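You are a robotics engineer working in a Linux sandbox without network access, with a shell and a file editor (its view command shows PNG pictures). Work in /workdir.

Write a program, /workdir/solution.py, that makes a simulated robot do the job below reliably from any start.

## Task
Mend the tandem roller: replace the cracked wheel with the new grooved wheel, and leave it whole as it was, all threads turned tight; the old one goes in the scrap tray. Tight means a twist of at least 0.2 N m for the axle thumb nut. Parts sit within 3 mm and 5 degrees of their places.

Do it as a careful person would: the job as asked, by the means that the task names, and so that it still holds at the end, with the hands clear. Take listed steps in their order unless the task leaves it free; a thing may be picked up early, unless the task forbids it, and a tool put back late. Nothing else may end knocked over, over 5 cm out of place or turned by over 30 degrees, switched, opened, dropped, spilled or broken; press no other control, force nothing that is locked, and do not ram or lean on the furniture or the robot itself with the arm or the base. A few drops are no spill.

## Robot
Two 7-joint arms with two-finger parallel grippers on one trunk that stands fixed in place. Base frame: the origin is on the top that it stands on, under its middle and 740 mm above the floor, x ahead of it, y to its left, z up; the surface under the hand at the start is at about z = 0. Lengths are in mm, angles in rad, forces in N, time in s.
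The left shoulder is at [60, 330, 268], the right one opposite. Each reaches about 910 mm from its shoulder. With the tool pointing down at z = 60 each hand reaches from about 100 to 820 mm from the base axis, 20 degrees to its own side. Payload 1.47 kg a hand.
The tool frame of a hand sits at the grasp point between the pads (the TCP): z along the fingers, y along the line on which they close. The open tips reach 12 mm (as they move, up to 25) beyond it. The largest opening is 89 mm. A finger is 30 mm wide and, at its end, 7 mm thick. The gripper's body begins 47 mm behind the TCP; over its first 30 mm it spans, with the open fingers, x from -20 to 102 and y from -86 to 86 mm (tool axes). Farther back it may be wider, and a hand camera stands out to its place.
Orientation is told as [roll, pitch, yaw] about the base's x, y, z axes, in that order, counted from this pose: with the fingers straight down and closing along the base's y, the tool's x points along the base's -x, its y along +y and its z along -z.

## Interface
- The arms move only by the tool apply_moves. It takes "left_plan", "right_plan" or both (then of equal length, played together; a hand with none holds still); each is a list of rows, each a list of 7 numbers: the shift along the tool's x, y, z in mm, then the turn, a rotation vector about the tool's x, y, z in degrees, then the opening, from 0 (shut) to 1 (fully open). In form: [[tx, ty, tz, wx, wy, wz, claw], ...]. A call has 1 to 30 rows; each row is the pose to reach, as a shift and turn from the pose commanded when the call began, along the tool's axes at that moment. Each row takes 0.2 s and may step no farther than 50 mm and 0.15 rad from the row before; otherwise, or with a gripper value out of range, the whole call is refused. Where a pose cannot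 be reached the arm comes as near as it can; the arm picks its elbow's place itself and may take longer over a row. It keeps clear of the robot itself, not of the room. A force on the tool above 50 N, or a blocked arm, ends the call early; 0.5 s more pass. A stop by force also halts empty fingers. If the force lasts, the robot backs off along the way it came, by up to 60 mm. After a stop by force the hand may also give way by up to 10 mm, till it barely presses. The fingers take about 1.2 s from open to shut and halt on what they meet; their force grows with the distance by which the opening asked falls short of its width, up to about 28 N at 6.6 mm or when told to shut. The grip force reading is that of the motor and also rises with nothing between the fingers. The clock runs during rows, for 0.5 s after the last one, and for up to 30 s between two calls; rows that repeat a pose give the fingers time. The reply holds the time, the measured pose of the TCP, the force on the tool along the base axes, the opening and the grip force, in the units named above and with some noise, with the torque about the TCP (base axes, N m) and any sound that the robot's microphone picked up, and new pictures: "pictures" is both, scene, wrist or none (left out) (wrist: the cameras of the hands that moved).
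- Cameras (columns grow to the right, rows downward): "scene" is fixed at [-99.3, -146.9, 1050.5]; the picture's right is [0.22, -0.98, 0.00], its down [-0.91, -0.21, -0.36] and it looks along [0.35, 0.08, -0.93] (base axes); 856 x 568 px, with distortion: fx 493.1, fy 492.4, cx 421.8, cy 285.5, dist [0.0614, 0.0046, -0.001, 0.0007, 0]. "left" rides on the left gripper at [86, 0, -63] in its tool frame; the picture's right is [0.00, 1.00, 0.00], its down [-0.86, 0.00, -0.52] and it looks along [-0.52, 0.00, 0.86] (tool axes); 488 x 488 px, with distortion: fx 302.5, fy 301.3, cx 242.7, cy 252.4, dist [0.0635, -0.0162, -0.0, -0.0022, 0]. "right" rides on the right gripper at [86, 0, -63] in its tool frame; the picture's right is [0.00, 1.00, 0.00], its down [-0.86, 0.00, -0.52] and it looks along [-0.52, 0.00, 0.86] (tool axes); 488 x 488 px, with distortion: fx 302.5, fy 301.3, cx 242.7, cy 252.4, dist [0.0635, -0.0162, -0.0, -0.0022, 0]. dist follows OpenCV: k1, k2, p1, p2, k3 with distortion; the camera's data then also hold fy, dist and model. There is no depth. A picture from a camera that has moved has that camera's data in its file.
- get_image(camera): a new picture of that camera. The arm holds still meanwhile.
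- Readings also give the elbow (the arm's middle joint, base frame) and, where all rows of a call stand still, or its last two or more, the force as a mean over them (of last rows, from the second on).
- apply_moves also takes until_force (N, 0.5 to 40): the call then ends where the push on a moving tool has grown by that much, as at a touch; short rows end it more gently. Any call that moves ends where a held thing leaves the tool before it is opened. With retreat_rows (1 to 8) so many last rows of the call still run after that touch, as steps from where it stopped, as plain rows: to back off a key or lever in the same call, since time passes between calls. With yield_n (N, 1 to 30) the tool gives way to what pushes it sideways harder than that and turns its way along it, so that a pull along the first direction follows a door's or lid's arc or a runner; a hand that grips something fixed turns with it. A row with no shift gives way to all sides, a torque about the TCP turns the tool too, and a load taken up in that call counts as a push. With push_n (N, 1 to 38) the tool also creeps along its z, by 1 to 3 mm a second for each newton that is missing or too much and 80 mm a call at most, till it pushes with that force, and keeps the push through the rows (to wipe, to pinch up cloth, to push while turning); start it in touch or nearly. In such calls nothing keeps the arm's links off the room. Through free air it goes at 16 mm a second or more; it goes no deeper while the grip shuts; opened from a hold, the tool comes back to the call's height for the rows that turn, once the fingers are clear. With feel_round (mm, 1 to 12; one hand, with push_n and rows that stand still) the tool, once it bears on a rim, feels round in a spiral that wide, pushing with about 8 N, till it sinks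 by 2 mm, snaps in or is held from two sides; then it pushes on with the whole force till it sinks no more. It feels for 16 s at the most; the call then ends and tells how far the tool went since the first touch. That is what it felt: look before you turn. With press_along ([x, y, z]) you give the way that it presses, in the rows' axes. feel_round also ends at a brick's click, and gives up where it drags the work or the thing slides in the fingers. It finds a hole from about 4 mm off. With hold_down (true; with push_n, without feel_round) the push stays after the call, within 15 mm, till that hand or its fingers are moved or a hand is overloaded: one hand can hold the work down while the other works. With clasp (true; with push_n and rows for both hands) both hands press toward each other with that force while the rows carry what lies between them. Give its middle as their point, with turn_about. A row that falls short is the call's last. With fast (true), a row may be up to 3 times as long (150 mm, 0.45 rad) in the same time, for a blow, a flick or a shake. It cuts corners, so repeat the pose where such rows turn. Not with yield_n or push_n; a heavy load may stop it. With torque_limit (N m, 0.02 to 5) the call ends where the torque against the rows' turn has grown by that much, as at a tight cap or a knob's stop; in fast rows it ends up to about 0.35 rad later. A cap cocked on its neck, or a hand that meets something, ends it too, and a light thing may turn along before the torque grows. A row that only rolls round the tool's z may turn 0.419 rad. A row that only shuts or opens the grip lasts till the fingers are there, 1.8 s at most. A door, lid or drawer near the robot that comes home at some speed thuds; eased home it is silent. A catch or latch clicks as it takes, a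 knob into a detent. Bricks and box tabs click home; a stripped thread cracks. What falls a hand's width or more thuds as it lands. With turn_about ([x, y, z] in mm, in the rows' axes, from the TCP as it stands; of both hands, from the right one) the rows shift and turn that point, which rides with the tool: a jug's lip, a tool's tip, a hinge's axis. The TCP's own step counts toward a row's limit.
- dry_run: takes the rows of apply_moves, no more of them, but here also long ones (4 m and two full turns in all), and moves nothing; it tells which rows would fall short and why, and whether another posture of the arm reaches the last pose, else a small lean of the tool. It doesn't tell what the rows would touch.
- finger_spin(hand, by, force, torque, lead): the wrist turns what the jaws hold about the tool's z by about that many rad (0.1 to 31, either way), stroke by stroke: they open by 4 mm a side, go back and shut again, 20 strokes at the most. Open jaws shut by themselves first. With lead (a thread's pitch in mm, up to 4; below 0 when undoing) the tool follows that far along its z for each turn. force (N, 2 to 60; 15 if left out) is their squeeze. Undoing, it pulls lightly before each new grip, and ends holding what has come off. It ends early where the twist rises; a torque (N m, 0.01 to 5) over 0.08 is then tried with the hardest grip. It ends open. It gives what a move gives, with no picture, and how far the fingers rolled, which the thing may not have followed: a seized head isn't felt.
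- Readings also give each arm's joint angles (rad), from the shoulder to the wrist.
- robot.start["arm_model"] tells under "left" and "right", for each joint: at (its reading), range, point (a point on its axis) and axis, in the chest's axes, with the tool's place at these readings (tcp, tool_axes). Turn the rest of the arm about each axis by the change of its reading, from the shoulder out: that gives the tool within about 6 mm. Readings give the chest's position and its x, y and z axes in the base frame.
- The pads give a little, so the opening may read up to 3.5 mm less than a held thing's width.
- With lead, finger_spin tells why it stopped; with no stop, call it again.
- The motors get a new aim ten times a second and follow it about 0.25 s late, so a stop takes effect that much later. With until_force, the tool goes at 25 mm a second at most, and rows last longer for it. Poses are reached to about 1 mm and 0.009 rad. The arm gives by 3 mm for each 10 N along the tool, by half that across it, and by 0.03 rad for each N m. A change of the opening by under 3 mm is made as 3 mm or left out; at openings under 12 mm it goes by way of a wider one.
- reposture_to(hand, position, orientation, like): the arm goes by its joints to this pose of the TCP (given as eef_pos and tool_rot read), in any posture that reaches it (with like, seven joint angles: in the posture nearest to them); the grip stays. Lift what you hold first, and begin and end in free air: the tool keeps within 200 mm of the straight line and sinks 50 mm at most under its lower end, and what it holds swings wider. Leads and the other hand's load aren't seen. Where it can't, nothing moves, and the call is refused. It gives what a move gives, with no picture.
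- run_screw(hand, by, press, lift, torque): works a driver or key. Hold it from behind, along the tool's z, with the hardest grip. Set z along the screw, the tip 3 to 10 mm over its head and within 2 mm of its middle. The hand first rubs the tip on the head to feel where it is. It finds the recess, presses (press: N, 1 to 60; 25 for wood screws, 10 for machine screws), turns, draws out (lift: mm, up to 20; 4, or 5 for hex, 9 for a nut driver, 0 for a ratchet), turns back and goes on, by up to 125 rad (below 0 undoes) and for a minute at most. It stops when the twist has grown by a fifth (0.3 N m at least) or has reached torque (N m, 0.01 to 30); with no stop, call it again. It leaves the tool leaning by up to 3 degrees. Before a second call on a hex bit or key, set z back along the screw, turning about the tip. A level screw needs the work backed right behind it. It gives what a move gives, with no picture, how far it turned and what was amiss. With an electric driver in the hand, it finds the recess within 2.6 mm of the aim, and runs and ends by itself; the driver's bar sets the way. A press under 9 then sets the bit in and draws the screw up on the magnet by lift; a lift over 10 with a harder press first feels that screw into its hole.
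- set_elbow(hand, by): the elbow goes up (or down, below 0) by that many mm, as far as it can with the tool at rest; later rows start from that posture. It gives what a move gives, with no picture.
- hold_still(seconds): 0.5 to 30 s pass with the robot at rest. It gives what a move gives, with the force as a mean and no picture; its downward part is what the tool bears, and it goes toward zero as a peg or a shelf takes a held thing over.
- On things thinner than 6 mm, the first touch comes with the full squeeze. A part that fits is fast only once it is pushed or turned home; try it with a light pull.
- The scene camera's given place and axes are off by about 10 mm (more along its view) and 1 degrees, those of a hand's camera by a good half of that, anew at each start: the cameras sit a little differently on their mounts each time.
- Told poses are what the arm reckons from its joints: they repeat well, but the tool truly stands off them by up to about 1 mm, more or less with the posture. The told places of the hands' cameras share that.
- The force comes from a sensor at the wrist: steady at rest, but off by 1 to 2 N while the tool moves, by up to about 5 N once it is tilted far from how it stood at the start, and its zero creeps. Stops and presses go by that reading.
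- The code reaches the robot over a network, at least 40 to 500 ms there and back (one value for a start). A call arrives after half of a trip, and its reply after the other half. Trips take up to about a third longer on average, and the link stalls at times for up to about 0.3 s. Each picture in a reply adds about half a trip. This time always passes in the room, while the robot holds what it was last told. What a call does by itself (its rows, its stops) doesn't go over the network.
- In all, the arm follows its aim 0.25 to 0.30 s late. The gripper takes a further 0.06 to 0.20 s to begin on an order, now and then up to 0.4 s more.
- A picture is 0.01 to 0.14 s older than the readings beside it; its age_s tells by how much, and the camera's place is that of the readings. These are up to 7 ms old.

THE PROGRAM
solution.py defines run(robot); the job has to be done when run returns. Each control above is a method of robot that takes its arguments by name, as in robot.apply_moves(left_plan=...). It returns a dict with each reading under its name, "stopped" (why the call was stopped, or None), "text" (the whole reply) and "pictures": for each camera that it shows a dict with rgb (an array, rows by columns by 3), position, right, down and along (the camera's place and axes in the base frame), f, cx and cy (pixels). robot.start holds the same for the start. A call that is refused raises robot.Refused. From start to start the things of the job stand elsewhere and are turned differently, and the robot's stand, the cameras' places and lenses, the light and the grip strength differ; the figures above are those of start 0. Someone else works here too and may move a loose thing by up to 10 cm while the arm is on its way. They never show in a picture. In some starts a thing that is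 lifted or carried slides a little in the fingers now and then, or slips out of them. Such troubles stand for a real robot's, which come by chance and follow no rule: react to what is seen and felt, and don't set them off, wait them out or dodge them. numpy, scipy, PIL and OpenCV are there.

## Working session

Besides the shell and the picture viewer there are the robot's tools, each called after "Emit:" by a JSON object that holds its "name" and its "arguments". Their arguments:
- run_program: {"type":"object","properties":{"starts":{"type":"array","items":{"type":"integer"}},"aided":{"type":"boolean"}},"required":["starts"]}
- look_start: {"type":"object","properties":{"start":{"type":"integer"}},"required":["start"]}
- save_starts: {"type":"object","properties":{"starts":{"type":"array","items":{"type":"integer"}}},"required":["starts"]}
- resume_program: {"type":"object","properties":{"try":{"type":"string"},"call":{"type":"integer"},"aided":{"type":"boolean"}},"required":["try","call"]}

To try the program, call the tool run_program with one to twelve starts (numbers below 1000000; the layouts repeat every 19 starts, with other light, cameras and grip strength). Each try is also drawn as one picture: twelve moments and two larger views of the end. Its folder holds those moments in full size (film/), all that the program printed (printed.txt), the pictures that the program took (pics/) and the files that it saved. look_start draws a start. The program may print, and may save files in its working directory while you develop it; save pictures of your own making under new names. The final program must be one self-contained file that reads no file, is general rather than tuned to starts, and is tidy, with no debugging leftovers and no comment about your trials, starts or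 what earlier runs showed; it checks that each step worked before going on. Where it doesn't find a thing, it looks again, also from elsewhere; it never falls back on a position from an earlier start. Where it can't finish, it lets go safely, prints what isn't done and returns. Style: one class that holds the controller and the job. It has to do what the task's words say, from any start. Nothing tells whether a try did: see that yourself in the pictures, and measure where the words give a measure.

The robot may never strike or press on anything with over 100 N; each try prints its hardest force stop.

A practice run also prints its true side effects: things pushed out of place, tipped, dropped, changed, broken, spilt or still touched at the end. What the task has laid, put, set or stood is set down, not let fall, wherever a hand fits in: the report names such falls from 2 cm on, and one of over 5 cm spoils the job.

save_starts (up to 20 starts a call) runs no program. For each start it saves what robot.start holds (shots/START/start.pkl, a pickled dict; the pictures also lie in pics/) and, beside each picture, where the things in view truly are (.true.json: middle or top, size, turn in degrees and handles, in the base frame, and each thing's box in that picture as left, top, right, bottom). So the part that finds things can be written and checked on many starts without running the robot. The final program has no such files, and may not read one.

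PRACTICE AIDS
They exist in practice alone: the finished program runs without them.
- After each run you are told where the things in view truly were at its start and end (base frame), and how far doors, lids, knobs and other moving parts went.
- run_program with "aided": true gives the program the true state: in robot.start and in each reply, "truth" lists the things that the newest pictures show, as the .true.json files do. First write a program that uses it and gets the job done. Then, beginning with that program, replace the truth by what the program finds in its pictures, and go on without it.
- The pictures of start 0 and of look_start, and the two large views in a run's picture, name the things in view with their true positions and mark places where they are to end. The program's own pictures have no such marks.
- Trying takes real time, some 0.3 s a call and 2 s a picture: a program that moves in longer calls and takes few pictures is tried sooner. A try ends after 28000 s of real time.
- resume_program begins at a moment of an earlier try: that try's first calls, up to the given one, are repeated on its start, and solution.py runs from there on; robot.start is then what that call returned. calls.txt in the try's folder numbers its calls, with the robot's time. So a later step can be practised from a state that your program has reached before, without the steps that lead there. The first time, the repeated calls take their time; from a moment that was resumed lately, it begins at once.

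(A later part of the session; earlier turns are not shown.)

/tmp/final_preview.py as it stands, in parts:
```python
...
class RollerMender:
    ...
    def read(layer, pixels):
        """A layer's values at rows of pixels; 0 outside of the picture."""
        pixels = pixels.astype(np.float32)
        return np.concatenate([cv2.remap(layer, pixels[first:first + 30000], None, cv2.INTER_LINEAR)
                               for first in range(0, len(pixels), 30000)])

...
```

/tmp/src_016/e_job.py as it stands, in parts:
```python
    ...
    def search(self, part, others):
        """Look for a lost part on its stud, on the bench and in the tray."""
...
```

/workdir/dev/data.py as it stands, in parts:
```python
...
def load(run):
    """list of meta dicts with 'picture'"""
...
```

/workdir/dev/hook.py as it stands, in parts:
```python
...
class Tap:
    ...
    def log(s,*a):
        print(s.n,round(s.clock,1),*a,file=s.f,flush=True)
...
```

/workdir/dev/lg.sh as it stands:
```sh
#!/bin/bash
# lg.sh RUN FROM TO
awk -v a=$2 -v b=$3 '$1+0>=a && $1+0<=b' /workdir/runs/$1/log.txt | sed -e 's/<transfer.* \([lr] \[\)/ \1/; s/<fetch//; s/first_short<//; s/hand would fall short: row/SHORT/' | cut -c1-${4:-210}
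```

```bash
cd /workdir && for r in 040_start570 041_start19 042_start0 042_start19 028_start2; do echo "== $r"; grep -v ' dry ' runs/$r/log.txt | grep 'meet the robot' | cut -c1-400; grep TROUBLE runs/$r/log.txt | cut -c1-140; done
```

```text
== 040_start570
275 460.9 apply_ feel<lay<scrap<step_with r [122.7, -185.6, 75.7] yaw 0.1 lean 7.3 F [0.1, 0.2, -0.7] Tz 0.0 w 48.0 g 27.2 q [0.9, -1.0, 0.4, 3.2, 0.4, 1.1, 0.9] right hand out of reach, approached as far as the arm can: row 2 (row 2: the arm would meet the robot's body; short by 6.0 mm and 0.0 rad)
276 462.2 apply_ feel<lay<scrap<step_with r [122.7, -185.5, 75.8] yaw 0.1 lean 7.3 F [0.1, 0.2, -0.7] Tz 0.0 w 48.0 g 26.8 q [0.9, -1.0, 0.4, 3.2, 0.4, 1.1, 0.9] right hand out of reach, approached as far as the arm can: row 2 (row 2: the arm would meet the robot's body; short by 4.0 mm and 0.0 rad)
313 523.7 apply_ feel<lay<scrap<step_with r [121.1, -185.3, 76.4] yaw 0.3 lean 7.8 F [-0.1, 0.4, -0.7] Tz 0.01 w 47.6 g 27.1 q [0.9, -0.9, 0.4, 3.2, 0.4, 1.1, 0.9] right hand out of reach, approached as far as the arm can: row 1 (row 1: the arm would meet the robot's body; short by 4.0 mm and 0.0 rad)
314 525.2 apply_ feel<lay<scrap<step_with r [121.2, -185.4, 74.2] yaw 0.3 lean 7.8 F [0.0, 0.3, -0.6] Tz 0.0 w 47.6 g 27.1 q [0.9, -0.9, 0.4, 3.2, 0.4, 1.0, 0.9] right hand out of reach, approached as far as the arm can: row 3 (row 3: the arm would meet the robot's body; short by 4.0 mm and 0.0 rad)
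181 313.3 ## TROUBLE thumb nut it left the fingers
225 383.4 ## TROUBLE cover it left the fingers
276 462.2 ## TROUBLE cracked wheel it does not come to rest where it should
314 525.2 ## TROUBLE cracked wheel it does not come to rest where it should
350 586.9 ## TROUBLE cracked wheel it left the fingers
419 691.8 ## TROUBLE cover the fingers did not close on it
529 897.5 ## TROUBLE thumb nut it slid in the fingers
== 041_start19
259 380.1 apply_ feel<lay<scrap<step_with r [122.2, -185.7, 76.7] yaw -0.0 lean 7.5 F [-0.5, 0.7, 0.4] Tz 0.02 w 47.9 g 26.6 q [0.9, -1.0, 0.4, 3.2, 0.4, 1.1, 0.9] right hand out of reach, approached as far as the arm can: row 2 (row 2: the arm would meet the robot's body; short by 6.0 mm and 0.0 rad)
260 381.1 apply_ feel<lay<scrap<step_with r [122.0, -185.9, 75.7] yaw -0.0 lean 7.5 F [-0.4, 0.5, 0.4] Tz 0.02 w 47.9 g 27.1 q [0.9, -1.0, 0.4, 3.2, 0.4, 1.1, 0.9] right hand out of reach, approached as far as the arm can: row 2 (row 2: the arm would meet the robot's body; short by 4.0 mm and 0.0 rad)
260 381.1 ## TROUBLE cracked wheel it does not come to rest where it should
436 567.2 ## TROUBLE cracked wheel the tray is not found at rest
576 700.0 ## TROUBLE cracked wheel the tray is not found at rest
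719 836.8 ## TROUBLE cracked wheel the tray is not found at rest
861 972.2 ## TROUBLE cracked wheel the tray is not found at rest
1003 1107.8 ## TROUBLE cracked wheel the tray is not found at rest
1143 1240.4 ## TROUBLE cracked wheel the tray is not found at rest
1285 1375.7 ## TROUBLE cracked wheel the tray is not found at rest
1428 1511.9 ## TROUBLE cracked wheel the tray is not found at rest
1570 1647.8 ## TROUBLE cracked wheel the tray is not found at rest
1710 1780.5 ## TROUBLE cracked wheel the tray is not found at rest
== 042_start0
263 365.3 apply_ feel<lay<scrap<step_with r [122.9, -185.5, 75.3] yaw -0.1 lean 7.3 F [0.0, 0.3, 0.1] Tz 0.01 w 47.9 g 27.0 q [0.9, -0.9, 0.4, 3.2, 0.4, 1.1, 0.9] right hand out of reach, approached as far as the arm can: row 2 (row 2: the arm would meet the robot's body; short by 6.0 mm and 0.0 rad)
264 366.4 apply_ feel<lay<scrap<step_with r [122.9, -185.5, 75.3] yaw -0.1 lean 7.3 F [0.1, 0.3, 0.1] Tz 0.03 w 47.9 g 27.4 q [0.9, -0.9, 0.4, 3.2, 0.4, 1.1, 0.9] right hand out of reach, approached as far as the arm can: row 2 (row 2: the arm would meet the robot's body; short by 4.0 mm and 0.0 rad)
139 185.0 ## TROUBLE thumb nut it left the fingers
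264 366.4 ## TROUBLE cracked wheel it does not come to rest where it should
330 434.8 ## TROUBLE cracked wheel the fingers did not close on it
== 042_start19
256 379.1 apply_ feel<lay<scrap<step_with r [121.9, -186.5, 74.8] yaw -0.1 lean 7.9 F [-0.2, 0.7, 0.7] Tz 0.01 w 47.9 g 27.4 q [0.9, -0.9, 0.4, 3.2, 0.4, 1.1, 0.9] right hand out of reach, approached as far as the arm can: row 2 (row 2: the arm would meet the robot's body; short by 5.0 mm and 0.0 rad)
257 380.1 apply_ feel<lay<scrap<step_with r [121.9, -186.5, 74.9] yaw -0.1 lean 7.9 F [-0.4, 0.8, 0.8] Tz 0.02 w 47.9 g 27.5 q [0.9, -0.9, 0.4, 3.2, 0.4, 1.1, 0.9] right hand out of reach, approached as far as the arm can: row 2 (row 2: the arm would meet the robot's body; short by 4.0 mm and 0.0 rad)
257 380.1 ## TROUBLE cracked wheel it does not come to rest where it should
== 028_start2
721 1070.1 apply_ feel<shove<approach<take l [204.0, 210.7, 87.9] yaw 94.0 lean 0.2 F [-0.1, -0.1, -0.5] Tz 0.01 w 0.0 g 22.6 q [0.4, -1.0, 0.4, 3.2, 0.4, 1.0, 2.1] left hand out of reach, approached as far as the arm can: row 3 (row 3: the arm would meet the robot's body; short by 3.0 mm and 0.0 rad)
722 1071.2 apply_ feel<shove<approach<take l [204.0, 210.6, 87.9] yaw 94.0 lean 0.3 F [-0.1, -0.1, -0.5] Tz 0.0 w 0.0 g 22.3 q [0.4, -1.0, 0.4, 3.2, 0.4, 1.0, 2.1] left hand out of reach, approached as far as the arm can: row 2 (row 2: the arm would meet the robot's body; short by 4.0 mm and 0.0 rad)
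743 1099.8 apply_ feel<shove<approach<take l [203.9, 209.9, 88.8] yaw 94.2 lean 0.1 F [0.1, -0.3, -0.2] Tz 0.01 w 0.0 g 20.7 q [0.4, -1.0, 0.4, 3.2, 0.4, 1.0, 2.1] left hand out of reach, approached as far as the arm can: row 3 (row 3: the arm would meet the robot's body; short by 3.0 mm and 0.0 rad)
744 1100.9 apply_ feel<shove<approach<take l [203.9, 209.9, 88.8] yaw 94.2 lean 0.1 F [0.1, -0.3, -0.3] Tz 0.02 w 0.0 g 20.6 q [0.4, -1.0, 0.4, 3.2, 0.4, 1.0, 2.1] left hand out of reach, approached as far as the arm can: row 2 (row 2: the arm would meet the robot's body; short by 4.0 mm and 0.0 rad)
145 187.1 ## TROUBLE thumb nut it left the fingers
389 554.7 ## TROUBLE cover the hand cannot get at it
409 593.0 ## TROUBLE cover the hand cannot get at it
431 637.1 ## TROUBLE cover the hand cannot get at it
571 830.1 ## TROUBLE cover the hand cannot get at it
592 865.5 ## TROUBLE cover the hand cannot get at it
614 900.0 ## TROUBLE cover the hand cannot get at it
635 933.8 ## TROUBLE cover the hand cannot get at it
656 968.3 ## TROUBLE cover the hand cannot get at it
678 1008.0 ## TROUBLE cover the hand cannot get at it
700 1045.3 ## TROUBLE cover the hand cannot get at it
722 1071.2 ## TROUBLE cover a move was refused (row 1 steps farther than a row can; nothing moved)
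744 1100.9 ## TROUBLE cover a move was refused (row 1 steps farther than a row can; nothing moved)
771 1137.3 ## TROUBLE cover the hand cannot get at it
```

```bash
cd /workdir && for d in runs/040_start* runs/043_start* runs/046_start*; do n=${d##*start}; echo "$d L$((n%19)) $(grep -B1 'hold cracked' $d/log.txt | head -1 | sed -e 's/.*step_with//' -e 's/F \[.*q / q /' | cut -c1-120) t=$(tail -1 $d/log.txt | cut -d' ' -f1-2)"; done | sort -t L -k2 -n
```

```text
runs/040_start570 L0  r [135.2, 140.2, 30.6] yaw -0.1 lean 0.1  q [0.8, 0.4, 0.6, 2.2, -0.4, 0.6, 1.7] t=626 1079.5
runs/043_start1007 L0  l [135.8, 138.0, 30.2] yaw 0.2 lean 0.3  q [1.4, -0.5, -0.3, 3.2, -0.4, 0.5, 1.4] t=590 1021.1
runs/046_start1102 L0  t=329 502.2
runs/040_start571 L1  l [587.5, 66.2, 31.1] yaw -90.3 lean 0.1  q [0.3, 0.7, 0.2, 1.7, -0.2, 0.8, -1.0] t=446 724.0
runs/043_start1008 L1  l [590.2, 65.3, 30.6] yaw -89.9 lean 0.2  q [0.3, 0.7, 0.2, 1.7, -0.2, 0.8, -1.0] t=448 667.2
runs/040_start572 L2  l [186.1, 140.1, 30.7] yaw -0.2 lean 0.3  q [0.8, -0.4, 0.3, 3.1, 0.3, 0.4, 0.8] t=501 719.3
runs/043_start1009 L2  l [187.1, 140.0, 30.4] yaw 0.1 lean 0.3  q [0.9, -0.4, 0.1, 3.1, 0.1, 0.4, 0.9] t=473 707.6
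runs/046_start1104 L2  l [186.3, 139.7, 30.9] yaw -0.2 lean 0.5  q [1.0, -0.4, -0.0, 3.1, -0.0, 0.4, 1.0] t=455 715.6
runs/040_start573 L3  l [589.3, 65.0, 31.1] yaw -90.5 lean 0.1  q [0.2, 0.7, 0.3, 1.7, -0.2, 0.8, -1.0] t=463 687.0
runs/043_start1010 L3  l [587.6, 62.7, 30.6] yaw 89.8 lean 0.3  q [0.7, 0.7, -0.2, 1.7, 0.2, 0.8, 1.9] t=531 798.8
runs/046_start1105 L3  l [586.1, 62.0, 30.6] yaw 90.1 lean 0.2  q [0.7, 0.7, -0.2, 1.7, 0.2, 0.8, 1.9] t=603 898.3
runs/040_start574 L4  l [589.4, 65.3, 30.8] yaw -90.4 lean 0.1  q [0.3, 0.7, 0.1, 1.7, -0.1, 0.8, -1.0] t=464 734.1
runs/040_start575 L5  r [187.1, 288.0, 30.8] yaw -0.1 lean 0.3  q [1.4, 0.8, 0.0, 1.5, -0.0, 0.9, 1.4] t=669 903.3
runs/043_start1012 L5  r [188.0, 289.9, 30.4] yaw 0.2 lean 0.3  q [1.3, 0.8, 0.0, 1.5, -0.0, 0.9, 1.4] t=713 1005.5
runs/046_start1107 L5  r [184.0, 289.7, 30.2] yaw -0.0 lean 0.3  q [1.6, 0.8, -0.3, 1.5, 0.3, 0.9, 1.2] t=729 1034.3
runs/040_start576 L6  r [510.0, -66.8, 30.9] yaw -89.7 lean 0.3  q [0.7, 0.5, -0.2, 2.0, 0.2, 0.7, 2.0] t=460 677.4
runs/043_start1013 L6  r [511.8, -65.7, 30.9] yaw -89.6 lean 0.3  q [0.6, 0.5, -0.1, 2.0, 0.1, 0.7, 2.0] t=456 719.4
runs/046_start1109 L7  l [589.5, 64.1, 30.4] yaw -90.4 lean 0.2  q [0.3, 0.7, 0.2, 1.7, -0.1, 0.8, -1.0] t=479 721.7
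runs/040_start579 L9  l [187.3, 138.2, 31.0] yaw -0.3 lean 0.4  q [1.0, -0.4, -0.0, 3.1, -0.0, 0.4, 1.0] t=524 859.7
runs/043_start1016 L9  l [187.9, 138.8, 30.2] yaw 0.0 lean 0.1  q [0.9, -0.4, 0.2, 3.1, 0.2, 0.4, 0.9] t=578 863.8
runs/046_start1111 L9  l [187.3, 139.8, 30.9] yaw 0.6 lean 0.1  q [0.9, -0.4, 0.1, 3.1, 0.1, 0.4, 0.9] t=657 910.4
runs/040_start580 L10  r [234.8, -110.3, 30.7] yaw -0.2 lean 0.2  q [0.4, -0.2, 0.5, 2.9, 0.3, 0.4, 0.7] t=456 770.8
runs/043_start1017 L10  r [236.8, -110.3, 30.5] yaw -0.4 lean 0.2  q [0.5, -0.2, 0.5, 2.9, 0.2, 0.4, 0.8] t=595 1020.5
runs/046_start1112 L10  r [236.4, -111.0, 30.5] yaw -0.2 lean 0.3  q [0.5, -0.2, 0.4, 2.9, 0.2, 0.4, 0.8] t=495 878.4
runs/040_start582 L12  r [409.7, -64.3, 30.7] yaw -90.1 lean 0.3  q [0.2, 0.3, 0.5, 2.4, -0.3, 0.5, 2.4] t=451 718.9
runs/043_start1019 L12  r [410.8, -64.8, 30.5] yaw -90.0 lean 0.3  q [0.3, 0.3, 0.3, 2.4, -0.2, 0.5, 2.3] t=477 765.9
runs/046_start1114 L12  r [411.4, -65.4, 30.9] yaw -90.0 lean 0.1  q [0.4, 0.3, 0.3, 2.4, -0.1, 0.5, 2.3] t=490 737.1
runs/040_start584 L14  r [310.8, -64.7, 30.1] yaw -89.9 lean 0.4  q [-1.8, -0.1, 2.6, 2.6, 0.1, 0.4, 2.3] t=509 791.9
runs/043_start1021 L14  t=1430 662.9
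runs/046_start1116 L14  r [310.9, -65.4, 30.5] yaw -90.0 lean 0.1  q [-0.2, 0.1, 1.0, 2.6, -0.3, 0.4, 2.6] t=441 579.8
runs/043_start1022 L15  r [511.4, -64.6, 31.1] yaw -89.5 lean 0.1  q [0.6, 0.5, -0.0, 2.0, 0.0, 0.6, 2.1] t=516 977.3
runs/046_start1117 L15  r [510.7, -65.9, 30.5] yaw -90.0 lean 0.2  q [0.6, 0.5, -0.1, 2.0, 0.1, 0.6, 2.1] t=446 746.2
runs/046_start1118 L16  r [510.9, -65.3, 30.2] yaw -90.1 lean 0.1  q [0.7, 0.5, -0.1, 2.0, 0.1, 0.6, 2.0] t=446 738.5
runs/040_start588 L18  r [186.0, 289.0, 30.6] yaw 0.3 lean 0.2  q [1.4, 0.8, 0.0, 1.5, -0.0, 0.9, 1.4] head pan, tilt: [0.668, 1.121] t=641 949.0
runs/043_start1025 L18  r [186.9, 287.7, 30.1] yaw -0.1 lean 0.1  q [1.2, 0.8, 0.2, 1.5, -0.2, 0.9, 1.5] head pan, tilt: [0.449, 1.196] t=748 1043.7
runs/046_start1120 L18  r [186.6, 288.4, 30.8] yaw 0.1 lean 0.3  q [1.3, 0.8, 0.1, 1.5, -0.1, 0.9, 1.4] head pan, tilt: [0.485, 1.148] t=752 984.9
```

```bash
cd /workdir && grep "##" runs/046_start1116/log.txt | cut -c1-190 | sed -n 5,90p; tail -25 runs/046_start1116/log.txt | cut -c1-220
```

```text
85 83.3 ## on roller brass <311.0 -64.5 37.0 y0.0 l0.0> 0.97
121 156.5 ## hold thumb nut
133 172.1 ## on roller brass <388.7 -64.5 37.0 y0.0 l0.0> 0.95
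177 257.8 ## hold thumb nut
182 263.3 ## TROUBLE thumb nut it left the fingers
197 277.2 ## spot brass <414.9 -153.6 16.9 y-166.1 l174.0> 1.83 504
209 289.5 ## spot brass <414.9 -152.9 16.2 y-73.2 l178.0> 1.94 218
209 289.5 ## located astray <414.9 -152.9 16.2 y-73.2 l178.0>
210 289.5 ## odd [<420.1 -156.5 31.1 y-34.9 l40.0>] 40.82 31.87
215 303.5 ## hold thumb nut
221 316.4 ## TROUBLE thumb nut it left the fingers
241 334.9 ## spot brass <375.0 -283.3 -0.5 y175.5 l2.6> 2.04 538
241 334.9 ## located astray <375.0 -283.3 0.0 y175.5 l0.0>
245 340.8 ## on roller dark <349.7 -56.6 29.0 y0.4 l0.0> 0.97
252 349.7 ## hold cover
264 363.2 ## wheels [0.9300000071525574, 0.0] [0.05999999865889549, 1.0]
268 365.6 ## on roller orange <310.7 -64.9 20.0 y0.0 l0.0> 0.71
273 371.9 ## hold spacer
278 379.2 ## TROUBLE spacer it left the fingers
293 393.4 ## spot orange <503.7 -108.6 9.2 y18.8 l178.2> 2.00 395
293 393.4 ## located astray <503.9 -108.5 0.0 y0.9 l0.0>
298 403.7 ## on roller brown <310.6 -65.4 6.0 y0.0 l0.0> 0.82
305 412.7 ## hold cracked wheel
310 420.1 ## TROUBLE cracked wheel it left the fingers
324 432.7 ## spot brown <344.2 -62.9 26.5 y-179.1 l155.6> 1.29 159
338 447.3 ## spot brown <343.7 -62.8 26.1 y143.7 l154.8> 1.41 157
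338 447.3 ## located astray <349.6 -63.7 13.4 y-161.0 l25.2>
339 447.3 ## odd [<342.2 -70.4 47.0 y-68.7 l25.2>] 52.96 39.06
344 456.8 ## TROUBLE cracked wheel the fingers met something on the way down
361 469.7 ## spot brown <345.6 -60.6 26.9 y-174.5 l153.8> 1.37 151
361 469.7 ## located astray <351.8 -61.1 14.3 y164.6 l26.2>
362 469.7 ## odd [<348.2 -67.2 47.6 y130.1 l20.0>] 53.92 44.16
369 483.2 ## TROUBLE cracked wheel the fingers did not close on it
387 498.1 ## spot brown <345.2 -70.5 25.7 y-173.3 l157.5> 1.44 154
387 498.1 ## located astray <350.4 -69.3 12.8 y-160.1 l22.5>
388 498.1 ## odd [<365.6 -31.9 56.0 y154.9 l0.0>, <344.0 -78.1 56.0 y154.9 l0.0>] 0 7.90
394 520.5 ## TROUBLE cracked wheel the hand cannot get at it
408 533.8 ## spot brown <342.1 -73.7 17.8 y15.7 l179.2> 1.42 75
408 533.8 ## located astray <342.3 -73.7 0.0 y-4.7 l0.0>
408 533.8 ## TROUBLE cracked wheel the hand cannot get at it
420 546.0 ## spot brown <342.1 -73.8 18.1 y118.1 l178.5> 1.42 77
420 546.0 ## located astray <342.3 -73.5 4.1 y0.7 l1.5>
421 546.0 ## odd [<342.7 -118.8 33.0 y90.7 l0.0>, <342.1 -67.8 33.0 y90.7 l0.0>] 0 11.99
426 559.9 ## TROUBLE cracked wheel the hand cannot get at it
440 575.8 ## spot brown <342.4 -68.9 18.2 y72.0 l178.7> 1.37 80
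440 575.8 ## located astray <342.6 -69.1 4.2 y-164.6 l1.3>
440 575.8 ## FAILED the rows must be a list of 1 to 30 entries
    self.shove(part)
    ~~~~~~~~~~^^^^^^
  File "solution.py", line 1075, in shove
    path, part.place = self.cheapest(options), 'lost'
                       ~~~~~~~~~~~~~^^^^^^^^^
  File "solution.py", line 1042, in cheapest
    if self.route(raised(path[0], 60), raised(path[0], 30), *path):
       ~~~~~~~~~~^^^^^^^^^^^^^^^^^^^^^^^^^^^^^^^^^^^^^^^^^^^^^^^^^
  File "solution.py", line 442, in route
    if self.first_short(tried + list(onward)) is None:
       ~~~~~~~~~~~~~~~~^^^^^^^^^^^^^^^^^^^^^^
  File "solution.py", line 314, in first_short
    text = self.robot.dry_run(**{self.hand + '_plan': self.rows(poses)})['text']
           ~~~~~~~~~~~~~~~~~~^^^^^^^^^^^^^^^^^^^^^^^^^^^^^^^^^^^^^^^^^^^
  File "solution.py", line 1596, in call
    try: rep=getattr(s._r,name)(**kw)
             ~~~~~~~~~~~~~~~~~~^^^^^^
           ~~~~~~~~~~~~^^
Refused: the rows must be a list of 1 to 30 entries

441 579.8 apply_ jaws<back_off<give_up<mend r [342.3, -73.0, 135.4] yaw -72.6 lean 0.0 F [-0.1, 0.0, 0.1] Tz 0.01 w 88.4 g 0.1 q [-0.1, -0.2, 0.8, 2.5, 0.2, 0.8, 1.8]
```

```bash
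cd /workdir && grep -n "hardest" runs/046_start1104/log.txt | head -1 | cut -c1-500; n=$(grep "hardest" runs/046_start1104/log.txt | head -1 | cut -d' ' -f1); dev/lg.sh 046_start1104 $((n-7)) $((n+5)) 420
```

```text
309:283 433.5 apply_ jaws<let_go<mount_part<mount_part l [185.0, 139.5, 47.6] yaw -0.2 lean 0.1 F [0.0, 0.2, 0.5] Tz -0.01 w 33.8 g 0.0 q [1.0, -0.5, -0.0, 3.1, -0.0, 0.5, 1.0] stops so far: 1, the hardest at 50 N stopped in row 1 (left hand): the force on the tool passed its limit at 50 N (the readings are from after the stop); the commanded pose is now the measured one
276 423.7 apply_ follow<travel<mount_part<mount_part l [184.7, 139.2, 85.4] yaw 0.1 lean 0.2 F [-0.2, 0.2, 0.1] Tz 0.0 w 22.0 g 28.1 q [1.0, -0.7, -0.0, 3.1, -0.0, 0.7, 1.0]
277 423.7 pic left look<look<see_grip<mount_part
277 423.7 ## grip 0.51 0.52 0.58
278 425.2 apply_ follow<settle<find_seat<mount_part l [184.8, 139.2, 81.5] yaw 0.1 lean 0.2 F [0.4, 0.0, 0.2] Tz 0.0 w 22.0 g 27.9 q [1.0, -0.6, -0.0, 3.1, -0.0, 0.7, 1.0]
279 426.3 apply_ follow<settle<find_seat<mount_part l [185.8, 139.2, 80.6] yaw 0.1 lean 0.2 F [-0.1, 0.1, 0.2] Tz 0.0 w 22.0 g 27.9 q [1.0, -0.6, -0.0, 3.1, -0.0, 0.7, 1.0]
280 427.4 apply_ follow<settle<find_seat<mount_part l [184.8, 138.7, 80.3] yaw 0.1 lean 0.4 F [0.2, 0.2, -0.1] Tz 0.0 w 22.0 g 27.4 q [1.0, -0.6, -0.0, 3.1, -0.0, 0.7, 1.0]
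281 428.6 apply_ follow<settle<find_seat<mount_part l [185.1, 139.6, 80.7] yaw -0.3 lean 0.1 F [0.1, 0.0, 0.2] Tz 0.0 w 22.0 g 28.0 q [1.0, -0.6, -0.0, 3.1, -0.0, 0.7, 1.0]
282 432.6 apply_ feel<find_seat<mount_part<mount_part l [185.2, 139.3, 47.1] yaw -0.3 lean 0.1 F [0.0, 0.0, 0.7] Tz 0.01 w 22.0 g 28.3 q [1.0, -0.5, -0.0, 3.1, -0.0, 0.5, 1.0] stopped in row 16 (left hand): the force on the tool changed by as much as was asked; the commanded pose now lies on the row's line, as far along as the tool got
282 432.6 ## gap 0.00 [0.0, 0.0, 0.0]
283 433.5 apply_ jaws<let_go<mount_part<mount_part l [185.0, 139.5, 47.6] yaw -0.2 lean 0.1 F [0.0, 0.2, 0.5] Tz -0.01 w 33.8 g 0.0 q [1.0, -0.5, -0.0, 3.1, -0.0, 0.5, 1.0] stops so far: 1, the hardest at 50 N stopped in row 1 (left hand): the force on the tool passed its limit at 50 N (the readings are from after the stop); the commanded pose is now the measured one
284 434.9 apply_ follow<let_go<mount_part<mount_part l [184.7, 140.4, 92.2] yaw -0.2 lean 0.1 F [0.1, 0.1, 0.3] Tz 0.01 w 33.8 g 0.0 q [1.0, -0.7, -0.0, 3.0, -0.0, 0.8, 1.0] stops so far: 1, the hardest at 50 N
285 434.9 dry route<choose<square_grasp
286 434.9 dry route<travel<approach
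287 438.9 apply_ follow<travel<approach<take l [346.5, 18.6, 84.9] yaw -90.5 lean 0.2 F [0.0, 0.1, 0.2] Tz 0.01 w 74.1 g 0.0 q [1.1, 0.1, -0.3, 2.4, 0.0, 0.7, -0.8] stops so far: 1, the hardest at 50 N
288 438.9 pic left look<look<approach<take
288 438.9 ## recognise dark <345.4 20.8 0.0 y-90.4 l0.0> 1.00
```

```bash
cd /workdir && cat > dev/slips.py <<'EOF'
import glob,re,sys,numpy as np
rows=[]
for d in sorted(glob.glob('runs/0[2-9][0-9]_start*')):
    if d[5:8] not in sys.argv[1:]: continue
    try: L=open(d+'/log.txt').read().split('\n')
    except: continue
    hold=None
    for i,l in enumerate(L):
        if '## hold' in l: hold=float(l.split()[1])
        if 'TROUBLE' in l and 'left the fingers' in l:
            name=l.split('TROUBLE ')[1].replace(' it left the fingers','')
            j=i-1
            while j>0 and not ('apply_' in L[j]): j-=1
            m=re.search(r'apply_ (\S+) ([lr]) \[(.*?)\]',L[j])
            t=float(L[j].split()[1])
            loc=next((x for x in L[i:] if '## located' in x),'').split('located')[-1]
            k=i+1; tr=0
            while k<len(L) and not ('## hold' in L[k]): tr+='TROUBLE' in L[k]; k+=1
            print(d[5:].replace('start',''),name[:7],'dt%.0f'%(t-hold),m.group(1).replace('follow<','').replace('travel<','t<')[:26],'['+m.group(3)+']',loc,'tr',tr)
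EOF
python3 dev/slips.py 023 030 040 043 046
```

```text
023_162 cover dt5 t<lay<park [329.1, -119.9, 75.2]  astray <304.6 -133.0 9.0 y-99.2 l25.2> tr 0
023_162 cover dt2 feel<take<step_with<step_w [313.7, -104.2, 53.0]  astray <301.5 -127.1 8.6 y-98.4 l23.0> tr 10
023_21 thumb n dt2 feel<take<step_with<step_w [185.8, 136.9, 84.0]  roller <185.0 137.9 43.6 y-90.2 l0.0> tr 0
023_68 cover dt4 t<lay<park [586.8, 196.4, 72.0]  astray <569.0 126.9 7.8 y-169.2 l22.0> tr 0
030_432 thumb n dt4 t<lay<park [390.2, -264.3, 72.4]  astray <389.7 -265.9 0.0 y-2.2 l0.0> tr 0
030_432 cover dt5 t<lay<park [349.6, -164.1, 70.6]  astray <350.7 -159.9 0.0 y0.3 l0.0> tr 0
030_432 cracked dt4 feel<take<step_with<step_w [311.1, -64.3, 76.6]  roller <311.0 -64.0 6.1 y-0.2 l0.0> tr 0
030_432 cracked dt11 t<lay<scrap [650.5, -80.4, 82.9]  tray <652.1 -80.6 4.5 y0.3 l2.6> tr 0
040_570 thumb n dt4 t<lay<park [246.4, 73.9, 76.6]  astray <197.6 72.5 0.0 y6.7 l0.0> tr 0
040_570 cover dt7 feel<lay<park<step_with [254.5, 100.5, 51.4]  astray <255.0 99.6 0.0 y-90.1 l0.0> tr 0
040_570 cracked dt15 t<lay<scrap [122.0, -184.5, 79.5]  tray <124.5 -191.4 4.2 y-96.6 l3.7> tr 0
040_579 thumb n dt2 feel<take<step_with<step_w [246.8, -42.1, 47.6]  astray <247.3 -42.7 0.0 y-3.8 l0.0> tr 0
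043_1007 thumb n dt6 t<lay<park [269.4, 121.0, 75.7]  astray <250.2 117.8 0.0 y41.8 l0.0> tr 0
043_1007 cover dt3 feel<take<step_with<step_w [143.0, 98.0, 81.9]  roller <142.8 99.2 29.0 y-89.6 l0.0> tr 0
043_1007 cover dt7 t<mount_part<mount_part [197.3, 80.0, 82.2]  astray <232.4 68.3 10.0 y-84.8 l7.4> tr 0
043_1010 cracked dt8 t<view_tray<scrap [243.9, 73.1, 126.1]  tray <233.9 92.0 4.6 y-2.8 l2.7> tr 0
043_1010 cover dt4 t<mount_part<mount_part [548.2, 54.6, 88.3]  astray <551.5 111.5 2.6 y176.7 l8.0> tr 0
043_1016 cover dt4 t<mount_part<mount_part [193.5, 99.7, 90.4]  astray <215.7 96.5 28.4 y-87.1 l0.4> tr 0
043_1016 cover dt2 feel<take<step_with<step_w [215.8, 93.9, 78.3]  astray <216.1 97.1 28.6 y-87.4 l0.1> tr 0
043_1017 thumb n dt5 t<lay<park [315.4, -288.8, 73.2]  astray <289.4 -265.1 17.1 y-105.7 l175.8> tr 0
043_1021 thumb n dt5 t<lay<park [311.1, -264.7, 72.0]  astray <287.0 -234.3 16.9 y4.7 l175.8> tr 0
043_1022 thumb n dt5 t<mount_part<mount_part [521.4, -155.8, 69.0]  astray <519.4 -205.2 0.0 y-7.4 l0.0> tr 0
046_1111 thumb n dt5 t<lay<park [266.4, -39.3, 72.8]  astray <274.8 -26.8 0.0 y79.9 l0.0> tr 0
046_1111 cover dt6 t<mount_part<mount_part [200.2, 98.8, 83.1]  astray <253.3 94.1 2.4 y-89.1 l8.4> tr 1
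046_1112 cover dt4 t<mount_part<mount_part [348.7, -149.3, 46.8]  astray <358.0 -151.9 0.0 y-89.5 l0.0> tr 0
046_1114 cover dt4 feel<take<step_with<step_w [423.7, -199.1, 74.6]  astray <423.9 -200.2 0.0 y5.4 l0.0> tr 0
046_1116 thumb n dt4 t<lay<park [396.3, -243.7, 73.8]  astray <414.9 -152.9 16.2 y-73.2 l178.0> tr 0
046_1116 thumb n dt13 feel<lay<park<step_with [389.6, -280.8, 37.0]  astray <375.0 -283.3 0.0 y175.5 l0.0> tr 0
046_1116 spacer dt6 t<lay<park [490.9, -124.6, 72.5]  astray <503.9 -108.5 0.0 y0.9 l0.0> tr 0
046_1116 cracked dt6 t<view_tray<scrap [409.7, -42.2, 95.9]  astray <349.6 -63.7 13.4 y-161.0 l25.2> tr 5
046_1120 thumb n dt3 t<mount_part<mount_part [265.9, 250.5, 52.2]  astray <262.3 249.3 0.0 y-179.9 l0.0> tr 0
```

```bash
cd /workdir && grep -l "passed its limit" runs/*/log.txt | while read f; do grep -H "passed its limit" $f | sed -e 's/log.txt//' -e 's/stopped in row.*at \([0-9]*\) N.*/ \1N/' | cut -c1-220; done
```

```text
runs/017_start0/:336 475.6 apply_ jaws<close_on<take<step_with l [143.3, 101.5, 52.1] yaw -90.2 lean 0.5 F [-0.7, -0.3, -0.6] Tz -0.01 w 46.1 g 18.5 q [1.3, -0.4, -0.1, 3.0, -0.0, 0.5, -0.3] stops so far: 1, the hardest 
runs/027_start10/:390 712.6 apply_ drag<approach<take<step_with r [314.6, -154.7, 24.8] yaw -89.6 lean 0.2 F [0.0, -0.6, 1.4] Tz 0.01 w 0.0 g 17.3 q [0.1, -0.1, 0.6, 2.8, 0.1, 0.4, 2.1] stops so far: 1, the hardest at 84
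runs/030_start304/:198 324.9 apply_ jaws<close_on<take<step_with l [143.8, 100.6, 54.0] yaw -89.6 lean 0.7 F [-1.1, 0.7, 1.8] Tz 0.01 w 46.1 g 24.0 q [1.2, -0.4, -0.0, 3.0, 0.0, 0.5, -0.4] stops so far: 1, the hardest at
runs/036_start0/:8 484.9 apply_  l [142.4, 100.9, 55.1] yaw -89.8 lean 0.4 F [-1.0, -1.1, 0.1] Tz 0.03 w 46.1 g 27.7 q [1.3, -0.4, -0.1, 3.0, -0.0, 0.5, -0.3] stops so far: 1, the hardest at 50 N  50N
runs/046_start1104/:283 433.5 apply_ jaws<let_go<mount_part<mount_part l [185.0, 139.5, 47.6] yaw -0.2 lean 0.1 F [0.0, 0.2, 0.5] Tz -0.01 w 33.8 g 0.0 q [1.0, -0.5, -0.0, 3.1, -0.0, 0.5, 1.0] stops so far: 1, the hardes
```

```bash
cd /workdir && grep "##" runs/046_start1105/log.txt | cut -c1-150 | sed -n '1,75p'
```

```text
41 49.9 ## leaflet <626.6 -105.7 0.0 y-163.8 l0.0> 22.41
82 84.2 ## calibrate 18 [5.07, 2.9, 6.78, 0.1, -0.13, -0.13, -2.25, 3.86, 0.05] 0.50
82 84.2 ## calibrate 18 [5.13, 3.38, 6.35, 0.18, -0.13, -0.18, 0.05, -0.09, -0.12] 0.28
82 84.2 ## leaflet <626.9 -105.6 0.0 y-163.9 l0.0> 25.62
86 95.2 ## on roller brass <587.2 62.8 37.0 y179.7 l0.0> 1.00
124 175.6 ## hold thumb nut
136 190.9 ## on roller brass <508.3 62.6 37.0 y179.7 l0.0> 1.00
180 281.9 ## hold thumb nut
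192 297.4 ## on roller dark <547.2 54.1 29.0 y179.6 l0.0> 0.92
197 304.9 ## hold cover
209 320.0 ## wheels [0.9900000095367432, 0.029999999329447746] [0.0, 0.9599999785423279]
213 322.7 ## on roller orange <586.2 62.4 20.0 y179.7 l0.0> 0.74
218 329.8 ## hold spacer
230 344.8 ## on roller brown <586.2 61.7 6.0 y179.7 l0.0> 0.83
235 352.6 ## hold cracked wheel
240 360.5 ## recognise red <246.4 79.2 0.0 y-0.2 l0.0> 0.72
251 374.7 ## recognise red <249.5 79.5 0.0 y-0.6 l0.0> 0.99
251 374.7 ## scrapped [[0.84, <243.5 77.5 4.0 y0.0 l0.0>]]
255 380.0 ## recognise white <713.7 23.7 0.0 y0.0 l0.0> 0.85
261 388.8 ## hold new wheel
266 394.9 ## grip -1.78 0.41 0.80
271 404.5 ## gap 4.80 [0.0, 0.0, 0.0]
273 407.0 ## gap 4.90 [0.0, 0.0, 0.0]
277 411.7 ## gap 4.70 [1.3, 0.0, 0.0]
280 415.5 ## gap 4.60 [0.65, 1.13, 0.0]
282 418.1 ## gap 4.60 [-0.65, 1.13, 0.0]
287 424.1 ## gap 4.60 [-1.3, 0.0, 0.0]
292 430.1 ## gap 4.60 [-0.65, -1.13, 0.0]
297 435.9 ## gap 5.00 [0.65, -1.13, 0.0]
302 441.6 ## gap 4.60 [2.6, 0.0, 0.0]
307 447.5 ## gap 4.80 [2.1, 1.53, 0.0]
312 453.4 ## gap 4.40 [0.8, 2.47, 0.0]
317 459.4 ## gap 4.30 [-0.8, 2.47, 0.0]
322 465.5 ## gap 4.30 [-2.1, 1.53, 0.0]
327 471.6 ## gap 4.40 [-2.6, 0.0, 0.0]
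332 477.7 ## gap 4.30 [-2.1, -1.53, 0.0]
337 483.6 ## gap 4.40 [-0.8, -2.47, 0.0]
342 489.6 ## gap 4.40 [0.8, -2.47, 0.0]
347 495.5 ## gap 4.20 [2.1, -1.53, 0.0]
348 496.7 ## TROUBLE new wheel it does not go down to its seat
368 518.3 ## spot white <508.4 -57.3 14.3 y124.3 l179.6> 1.93 1938
368 518.3 ## located astray <508.5 -57.2 0.0 y0.3 l0.0>
375 533.6 ## hold new wheel
380 542.1 ## grip -1.22 0.42 0.83
382 548.8 ## gap -0.10 [0.0, 0.0, 0.0]
388 553.6 ## recognise orange <587.9 -57.4 0.0 y0.0 l0.0> 1.00
396 564.0 ## hold spacer
401 568.7 ## grip 1.23 0.47 0.96
403 574.1 ## gap 0.20 [0.0, 0.0, 0.0]
409 580.7 ## recognise dark <548.1 162.3 0.0 y179.6 l0.0> 1.00
414 588.4 ## hold cover
419 593.2 ## grip 0.04 0.55 0.91
422 599.1 ## gap 0.30 [0.0, 0.0, 0.0]
428 604.3 ## recognise brass <587.7 261.9 0.0 y0.0 l0.0> 0.87
433 611.5 ## hold thumb nut
438 616.6 ## grip -1.06 0.67 0.85
440 620.0 ## gap 3.10 [0.0, 0.0, 0.0]
443 623.8 ## gap 3.10 [0.0, 0.0, 0.0]
446 627.4 ## gap 3.50 [1.3, 0.0, 0.0]
450 632.6 ## gap 0.20 [0.65, 1.13, 0.0]
490 716.6 ## ran down 6.02
494 721.3 ## twist 0.30 0
500 727.3 ## recognise brass <508.1 261.3 0.0 y0.0 l0.0> 0.97
504 733.7 ## hold thumb nut
509 738.8 ## grip 3.85 0.59 0.72
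509 738.8 ## TROUBLE thumb nut it slid in the fingers
529 763.1 ## spot brass <508.6 262.5 0.0 y-4.1 l1.2> 1.90 270
529 763.1 ## located astray <508.6 262.5 0.0 y-4.1 l0.0>
536 777.4 ## hold thumb nut
541 784.5 ## grip -0.51 0.69 0.82
544 789.2 ## gap -0.00 [0.0, 0.0, 0.0]
576 864.2 ## ran down 6.02
587 878.4 ## twist 0.30 7
603 898.3 ## inspect cover [[1.27, 0.87], [0.89, 0.85], [1.37, 0.80]]
603 898.3 ## inspect thumb nut [[1.21, 0.99], [0.77, 1.00], [0.72, 0.96]]
```

```bash
cd /workdir && dev/lg.sh 046_start1105 252 276 230; ls runs/046_start1105/pics | sed -n 38,50p; python3 - <<'EOF'
import pickle
m=pickle.load(open('/workdir/runs/046_start1105/meta.pkl','rb'))
for i,x in enumerate(m):
    if 250<x['n']<385: print(i,x['n'],x['where'])
EOF
```

```text
252 374.7 dry route<choose<square_grasp
253 374.7 dry route<travel<approach
254 380.0 apply_ follow<travel<approach<take l [711.5, 25.1, 85.2] yaw 5.1 lean 0.3 F [-0.5, -0.1, 0.2] Tz 0.0 w 76.0 g 0.0 q [0.5, 1.2, -0.1, 0.5, 0.1, 1.4, 0.5]
255 380.0 pic left look<look<approach<take
255 380.0 ## recognise white <713.7 23.7 0.0 y0.0 l0.0> 0.85
256 381.6 apply_ follow<settle<take<step_with l [713.8, 24.3, 45.4] yaw 5.1 lean 0.0 F [-0.4, 0.1, -0.1] Tz 0.0 w 75.5 g 0.0 q [0.5, 1.3, -0.1, 0.6, 0.1, 1.3, 0.5]
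257 382.8 apply_ follow<settle<take<step_with l [715.0, 23.6, 46.8] yaw 4.8 lean 0.2 F [0.0, 0.2, 0.2] Tz -0.01 w 76.0 g 0.1 q [0.5, 1.3, -0.1, 0.6, 0.1, 1.3, 0.5]
258 383.9 apply_ follow<settle<take<step_with l [713.2, 23.4, 46.5] yaw 4.8 lean 0.2 F [-0.3, 0.1, 0.1] Tz 0.01 w 75.5 g 0.1 q [0.5, 1.2, -0.1, 0.6, 0.1, 1.3, 0.5]
259 384.9 apply_ follow<settle<take<step_with l [713.5, 24.3, 46.3] yaw 4.8 lean 0.2 F [-0.4, 0.0, 0.0] Tz 0.0 w 75.5 g 0.0 q [0.5, 1.2, -0.1, 0.6, 0.1, 1.3, 0.5]
260 386.8 apply_ feel<take<step_with<step_with l [713.6, 23.3, 24.8] yaw 4.8 lean 0.4 F [-0.2, 0.2, 0.1] Tz 0.01 w 76.0 g 0.0 q [0.5, 1.3, -0.1, 0.5, 0.1, 1.3, 0.5]
261 388.8 apply_ jaws<close_on<take<step_with l [713.5, 23.5, 24.4] yaw 4.8 lean 0.4 F [-0.3, 0.1, 0.0] Tz 0.0 w 46.8 g 25.4 q [0.5, 1.3, -0.1, 0.5, 0.1, 1.3, 0.5]
261 388.8 ## hold new wheel
262 390.9 apply_ feel<take<step_with<step_with l [713.8, 23.7, 44.8] yaw 4.8 lean 0.4 F [-0.4, 0.0, -0.8] Tz -0.01 w 46.8 g 25.7 q [0.5, 1.3, -0.1, 0.5, 0.1, 1.3, 0.5]
263 390.9 dry route<choose<mount_part
264 390.9 dry route<travel<mount_part
265 394.9 apply_ follow<travel<mount_part<mount_part l [587.0, 62.6, 81.9] yaw 89.7 lean 0.1 F [-0.3, 0.0, -0.4] Tz 0.01 w 46.8 g 25.1 q [0.8, 0.6, -0.4, 1.7, 0.3, 0.9, 1.9]
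266 394.9 pic left look<look<see_grip<mount_part
266 394.9 ## grip -1.78 0.41 0.80
267 396.5 apply_ follow<settle<find_seat<mount_part l [587.2, 62.5, 79.1] yaw 89.7 lean 0.1 F [-0.4, 0.1, -0.3] Tz 0.01 w 46.8 g 25.4 q [0.8, 0.6, -0.4, 1.7, 0.3, 0.9, 1.9]
268 397.6 apply_ follow<settle<find_seat<mount_part l [587.1, 62.5, 78.3] yaw 89.7 lean 0.1 F [-0.3, 0.0, -0.4] Tz 0.01 w 46.8 g 25.5 q [0.8, 0.6, -0.4, 1.7, 0.3, 0.9, 1.9]
269 398.6 apply_ follow<settle<find_seat<mount_part l [587.6, 63.3, 78.1] yaw 89.7 lean 0.1 F [-0.3, 0.0, -0.4] Tz 0.0 w 46.8 g 25.2 q [0.8, 0.6, -0.4, 1.7, 0.3, 0.9, 1.9]
270 399.7 apply_ follow<settle<find_seat<mount_part l [586.4, 62.9, 77.4] yaw 89.7 lean 0.4 F [-0.2, 0.2, -0.4] Tz 0.0 w 46.8 g 25.2 q [0.8, 0.6, -0.4, 1.7, 0.3, 0.9, 1.9]
271 404.5 apply_ feel<find_seat<mount_part<mount_part l [586.8, 62.5, 35.2] yaw 89.7 lean 0.4 F [-0.2, 0.2, 0.4] Tz 0.0 w 46.5 g 24.5 q [0.8, 0.7, -0.4, 1.7, 0.3, 0.8, 1.8] stopped in row 20 (left hand): the force on the tool chan
271 404.5 ## gap 4.80 [0.0, 0.0, 0.0]
272 405.5 apply_ follow<settle<find_seat<mount_part l [586.6, 63.1, 37.3] yaw 89.7 lean 0.4 F [1.1, -0.2, -0.6] Tz 0.0 w 46.5 g 24.9 q [0.8, 0.7, -0.4, 1.7, 0.3, 0.8, 1.8]
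273 407.0 apply_ feel<find_seat<mount_part<mount_part l [586.8, 63.1, 35.3] yaw 89.7 lean 0.4 F [-0.1, 0.0, 0.7] Tz 0.01 w 46.5 g 25.0 q [0.8, 0.7, -0.4, 1.7, 0.3, 0.8, 1.8] stopped in row 4 (left hand): the force on the tool chan
273 407.0 ## gap 4.90 [0.0, 0.0, 0.0]
274 408.1 apply_ follow<settle<find_seat<mount_part l [587.4, 63.7, 37.0] yaw 89.7 lean 0.1 F [-0.3, -0.2, -0.5] Tz 0.0 w 46.5 g 24.3 q [0.8, 0.7, -0.4, 1.7, 0.3, 0.8, 1.8]
275 409.2 apply_ follow<settle<find_seat<mount_part l [587.3, 63.6, 38.1] yaw 89.7 lean 0.1 F [-0.3, 0.1, -0.7] Tz 0.0 w 46.5 g 24.9 q [0.8, 0.7, -0.4, 1.7, 0.3, 0.8, 1.8]
276 410.3 apply_ follow<settle<find_seat<mount_part l [588.0, 63.0, 37.7] yaw 89.7 lean 0.2 F [-1.5, 0.5, -0.4] Tz 0.0 w 46.5 g 24.2 q [0.8, 0.7, -0.4, 1.7, 0.3, 0.8, 1.8]
077_left.png
082_left.json
082_left.png
086_left.json
086_left.png
091_left.json
091_left.png
097_left.json
097_left.png
103_left.json
103_left.png
164_left.json
164_left.png
27 251 look<look<view_tray<check_scrapped
28 255 look<look<approach<take
29 266 look<look<see_grip<mount_part
30 360 look<look<views_round<locate
31 364 look<look<views_round<locate
32 368 look<look<views_round<locate
33 380 look<look<see_grip<mount_part
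```

```bash
cd /workdir && grep "##" runs/030_start347/log.txt | cut -c1-150 | sed -n '12,50p'; for r in 023 030 040 043 046; do grep -h TROUBLE runs/${r}_start*/log.txt | sed 's/.*TROUBLE //' ; done | sort | uniq -c | sort -rn
```

```text
319 527.6 ## on roller orange <184.8 289.4 20.0 y-90.2 l0.0> 0.65
322 533.6 ## hold spacer
334 552.2 ## on roller brown <185.5 290.3 6.0 y-90.2 l0.0> 0.58
338 559.8 ## hold cracked wheel
343 568.6 ## recognise red <169.8 -49.8 0.0 y90.0 l0.0> 0.77
354 583.1 ## recognise red <169.9 -49.8 0.0 y89.9 l0.0> 0.99
354 583.1 ## scrapped [[1.00, <167.9 -47.8 4.0 y0.0 l0.0>]]
362 599.6 ## recognise white <302.3 425.9 0.0 y0.0 l0.0> 0.69
368 610.7 ## hold new wheel
379 630.3 ## TROUBLE new wheel the arm finds no way there
382 633.4 ## TROUBLE new wheel the arm finds no way there
384 633.4 ## TROUBLE new wheel the arm finds no way there
386 633.4 ## TROUBLE new wheel the arm finds no way there
388 633.4 ## TROUBLE new wheel the arm finds no way there
390 633.4 ## TROUBLE new wheel the arm finds no way there
392 633.4 ## TROUBLE new wheel the arm finds no way there
394 633.4 ## TROUBLE new wheel the arm finds no way there
396 633.4 ## TROUBLE new wheel the arm finds no way there
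398 633.4 ## TROUBLE new wheel the arm finds no way there
398 633.4 ## FAILED the new wheel: the arm finds no way there
     13 cover it left the fingers
     12 thumb nut it left the fingers
     10 thumb nut it is nowhere to be seen
     10 new wheel the arm finds no way there
     10 cracked wheel the arm did not get through (out of reach)
      6 cover the fingers met something on the way down
      5 cracked wheel it left the fingers
      5 cover the hand cannot get at it
      4 spacer the fingers did not close on it
      3 cracked wheel the hand cannot get at it
      3 cover the fingers did not close on it
      2 thumb nut the hand cannot get at it
      2 thumb nut it slid in the fingers
      2 cracked wheel it does not come to rest where it should
      1 thumb nut the fingers did not close on it
      1 thumb nut the arm did not get through (out of reach)
      1 spacer it left the fingers
      1 new wheel the fingers did not close on it
      1 new wheel it slid in the fingers
      1 new wheel it does not go down to its seat
      1 cracked wheel the fingers met something on the way down
      1 cracked wheel the fingers did not close on it
      1 cover it slid in the fingers
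      1 cover it is not where it was
```

```bash
cd /workdir && for r in 023 030 040 043 046; do grep -H TROUBLE runs/${r}_start*/log.txt | grep -v "left the fingers" | grep -v -e start1021 -e start347 -e start1102 -e start1116 -e start162| sed 's/runs.//; s/.log.txt//' ; done
```

```text
023_start21:314 506.9 ## TROUBLE new wheel the fingers did not close on it
030_start367:280 445.2 ## TROUBLE spacer the fingers did not close on it
030_start452:303 422.2 ## TROUBLE thumb nut the fingers did not close on it
030_start472:282 468.7 ## TROUBLE spacer the fingers did not close on it
040_start570:276 462.2 ## TROUBLE cracked wheel it does not come to rest where it should
040_start570:314 525.2 ## TROUBLE cracked wheel it does not come to rest where it should
040_start570:419 691.8 ## TROUBLE cover the fingers did not close on it
040_start570:529 897.5 ## TROUBLE thumb nut it slid in the fingers
040_start572:315 428.0 ## TROUBLE cover the fingers did not close on it
040_start584:289 435.2 ## TROUBLE spacer the fingers did not close on it
043_start1007:342 572.6 ## TROUBLE cover it slid in the fingers
043_start1017:272 452.0 ## TROUBLE thumb nut the hand cannot get at it
043_start1017:293 496.0 ## TROUBLE thumb nut the hand cannot get at it
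043_start1022:263 489.7 ## TROUBLE spacer the fingers did not close on it
046_start1105:348 496.7 ## TROUBLE new wheel it does not go down to its seat
046_start1105:509 738.8 ## TROUBLE thumb nut it slid in the fingers
046_start1111:346 439.8 ## TROUBLE new wheel it slid in the fingers
046_start1111:404 517.4 ## TROUBLE cover it is not where it was
046_start1111:450 590.0 ## TROUBLE cover the hand cannot get at it
046_start1114:301 424.2 ## TROUBLE cover the fingers did not close on it
```

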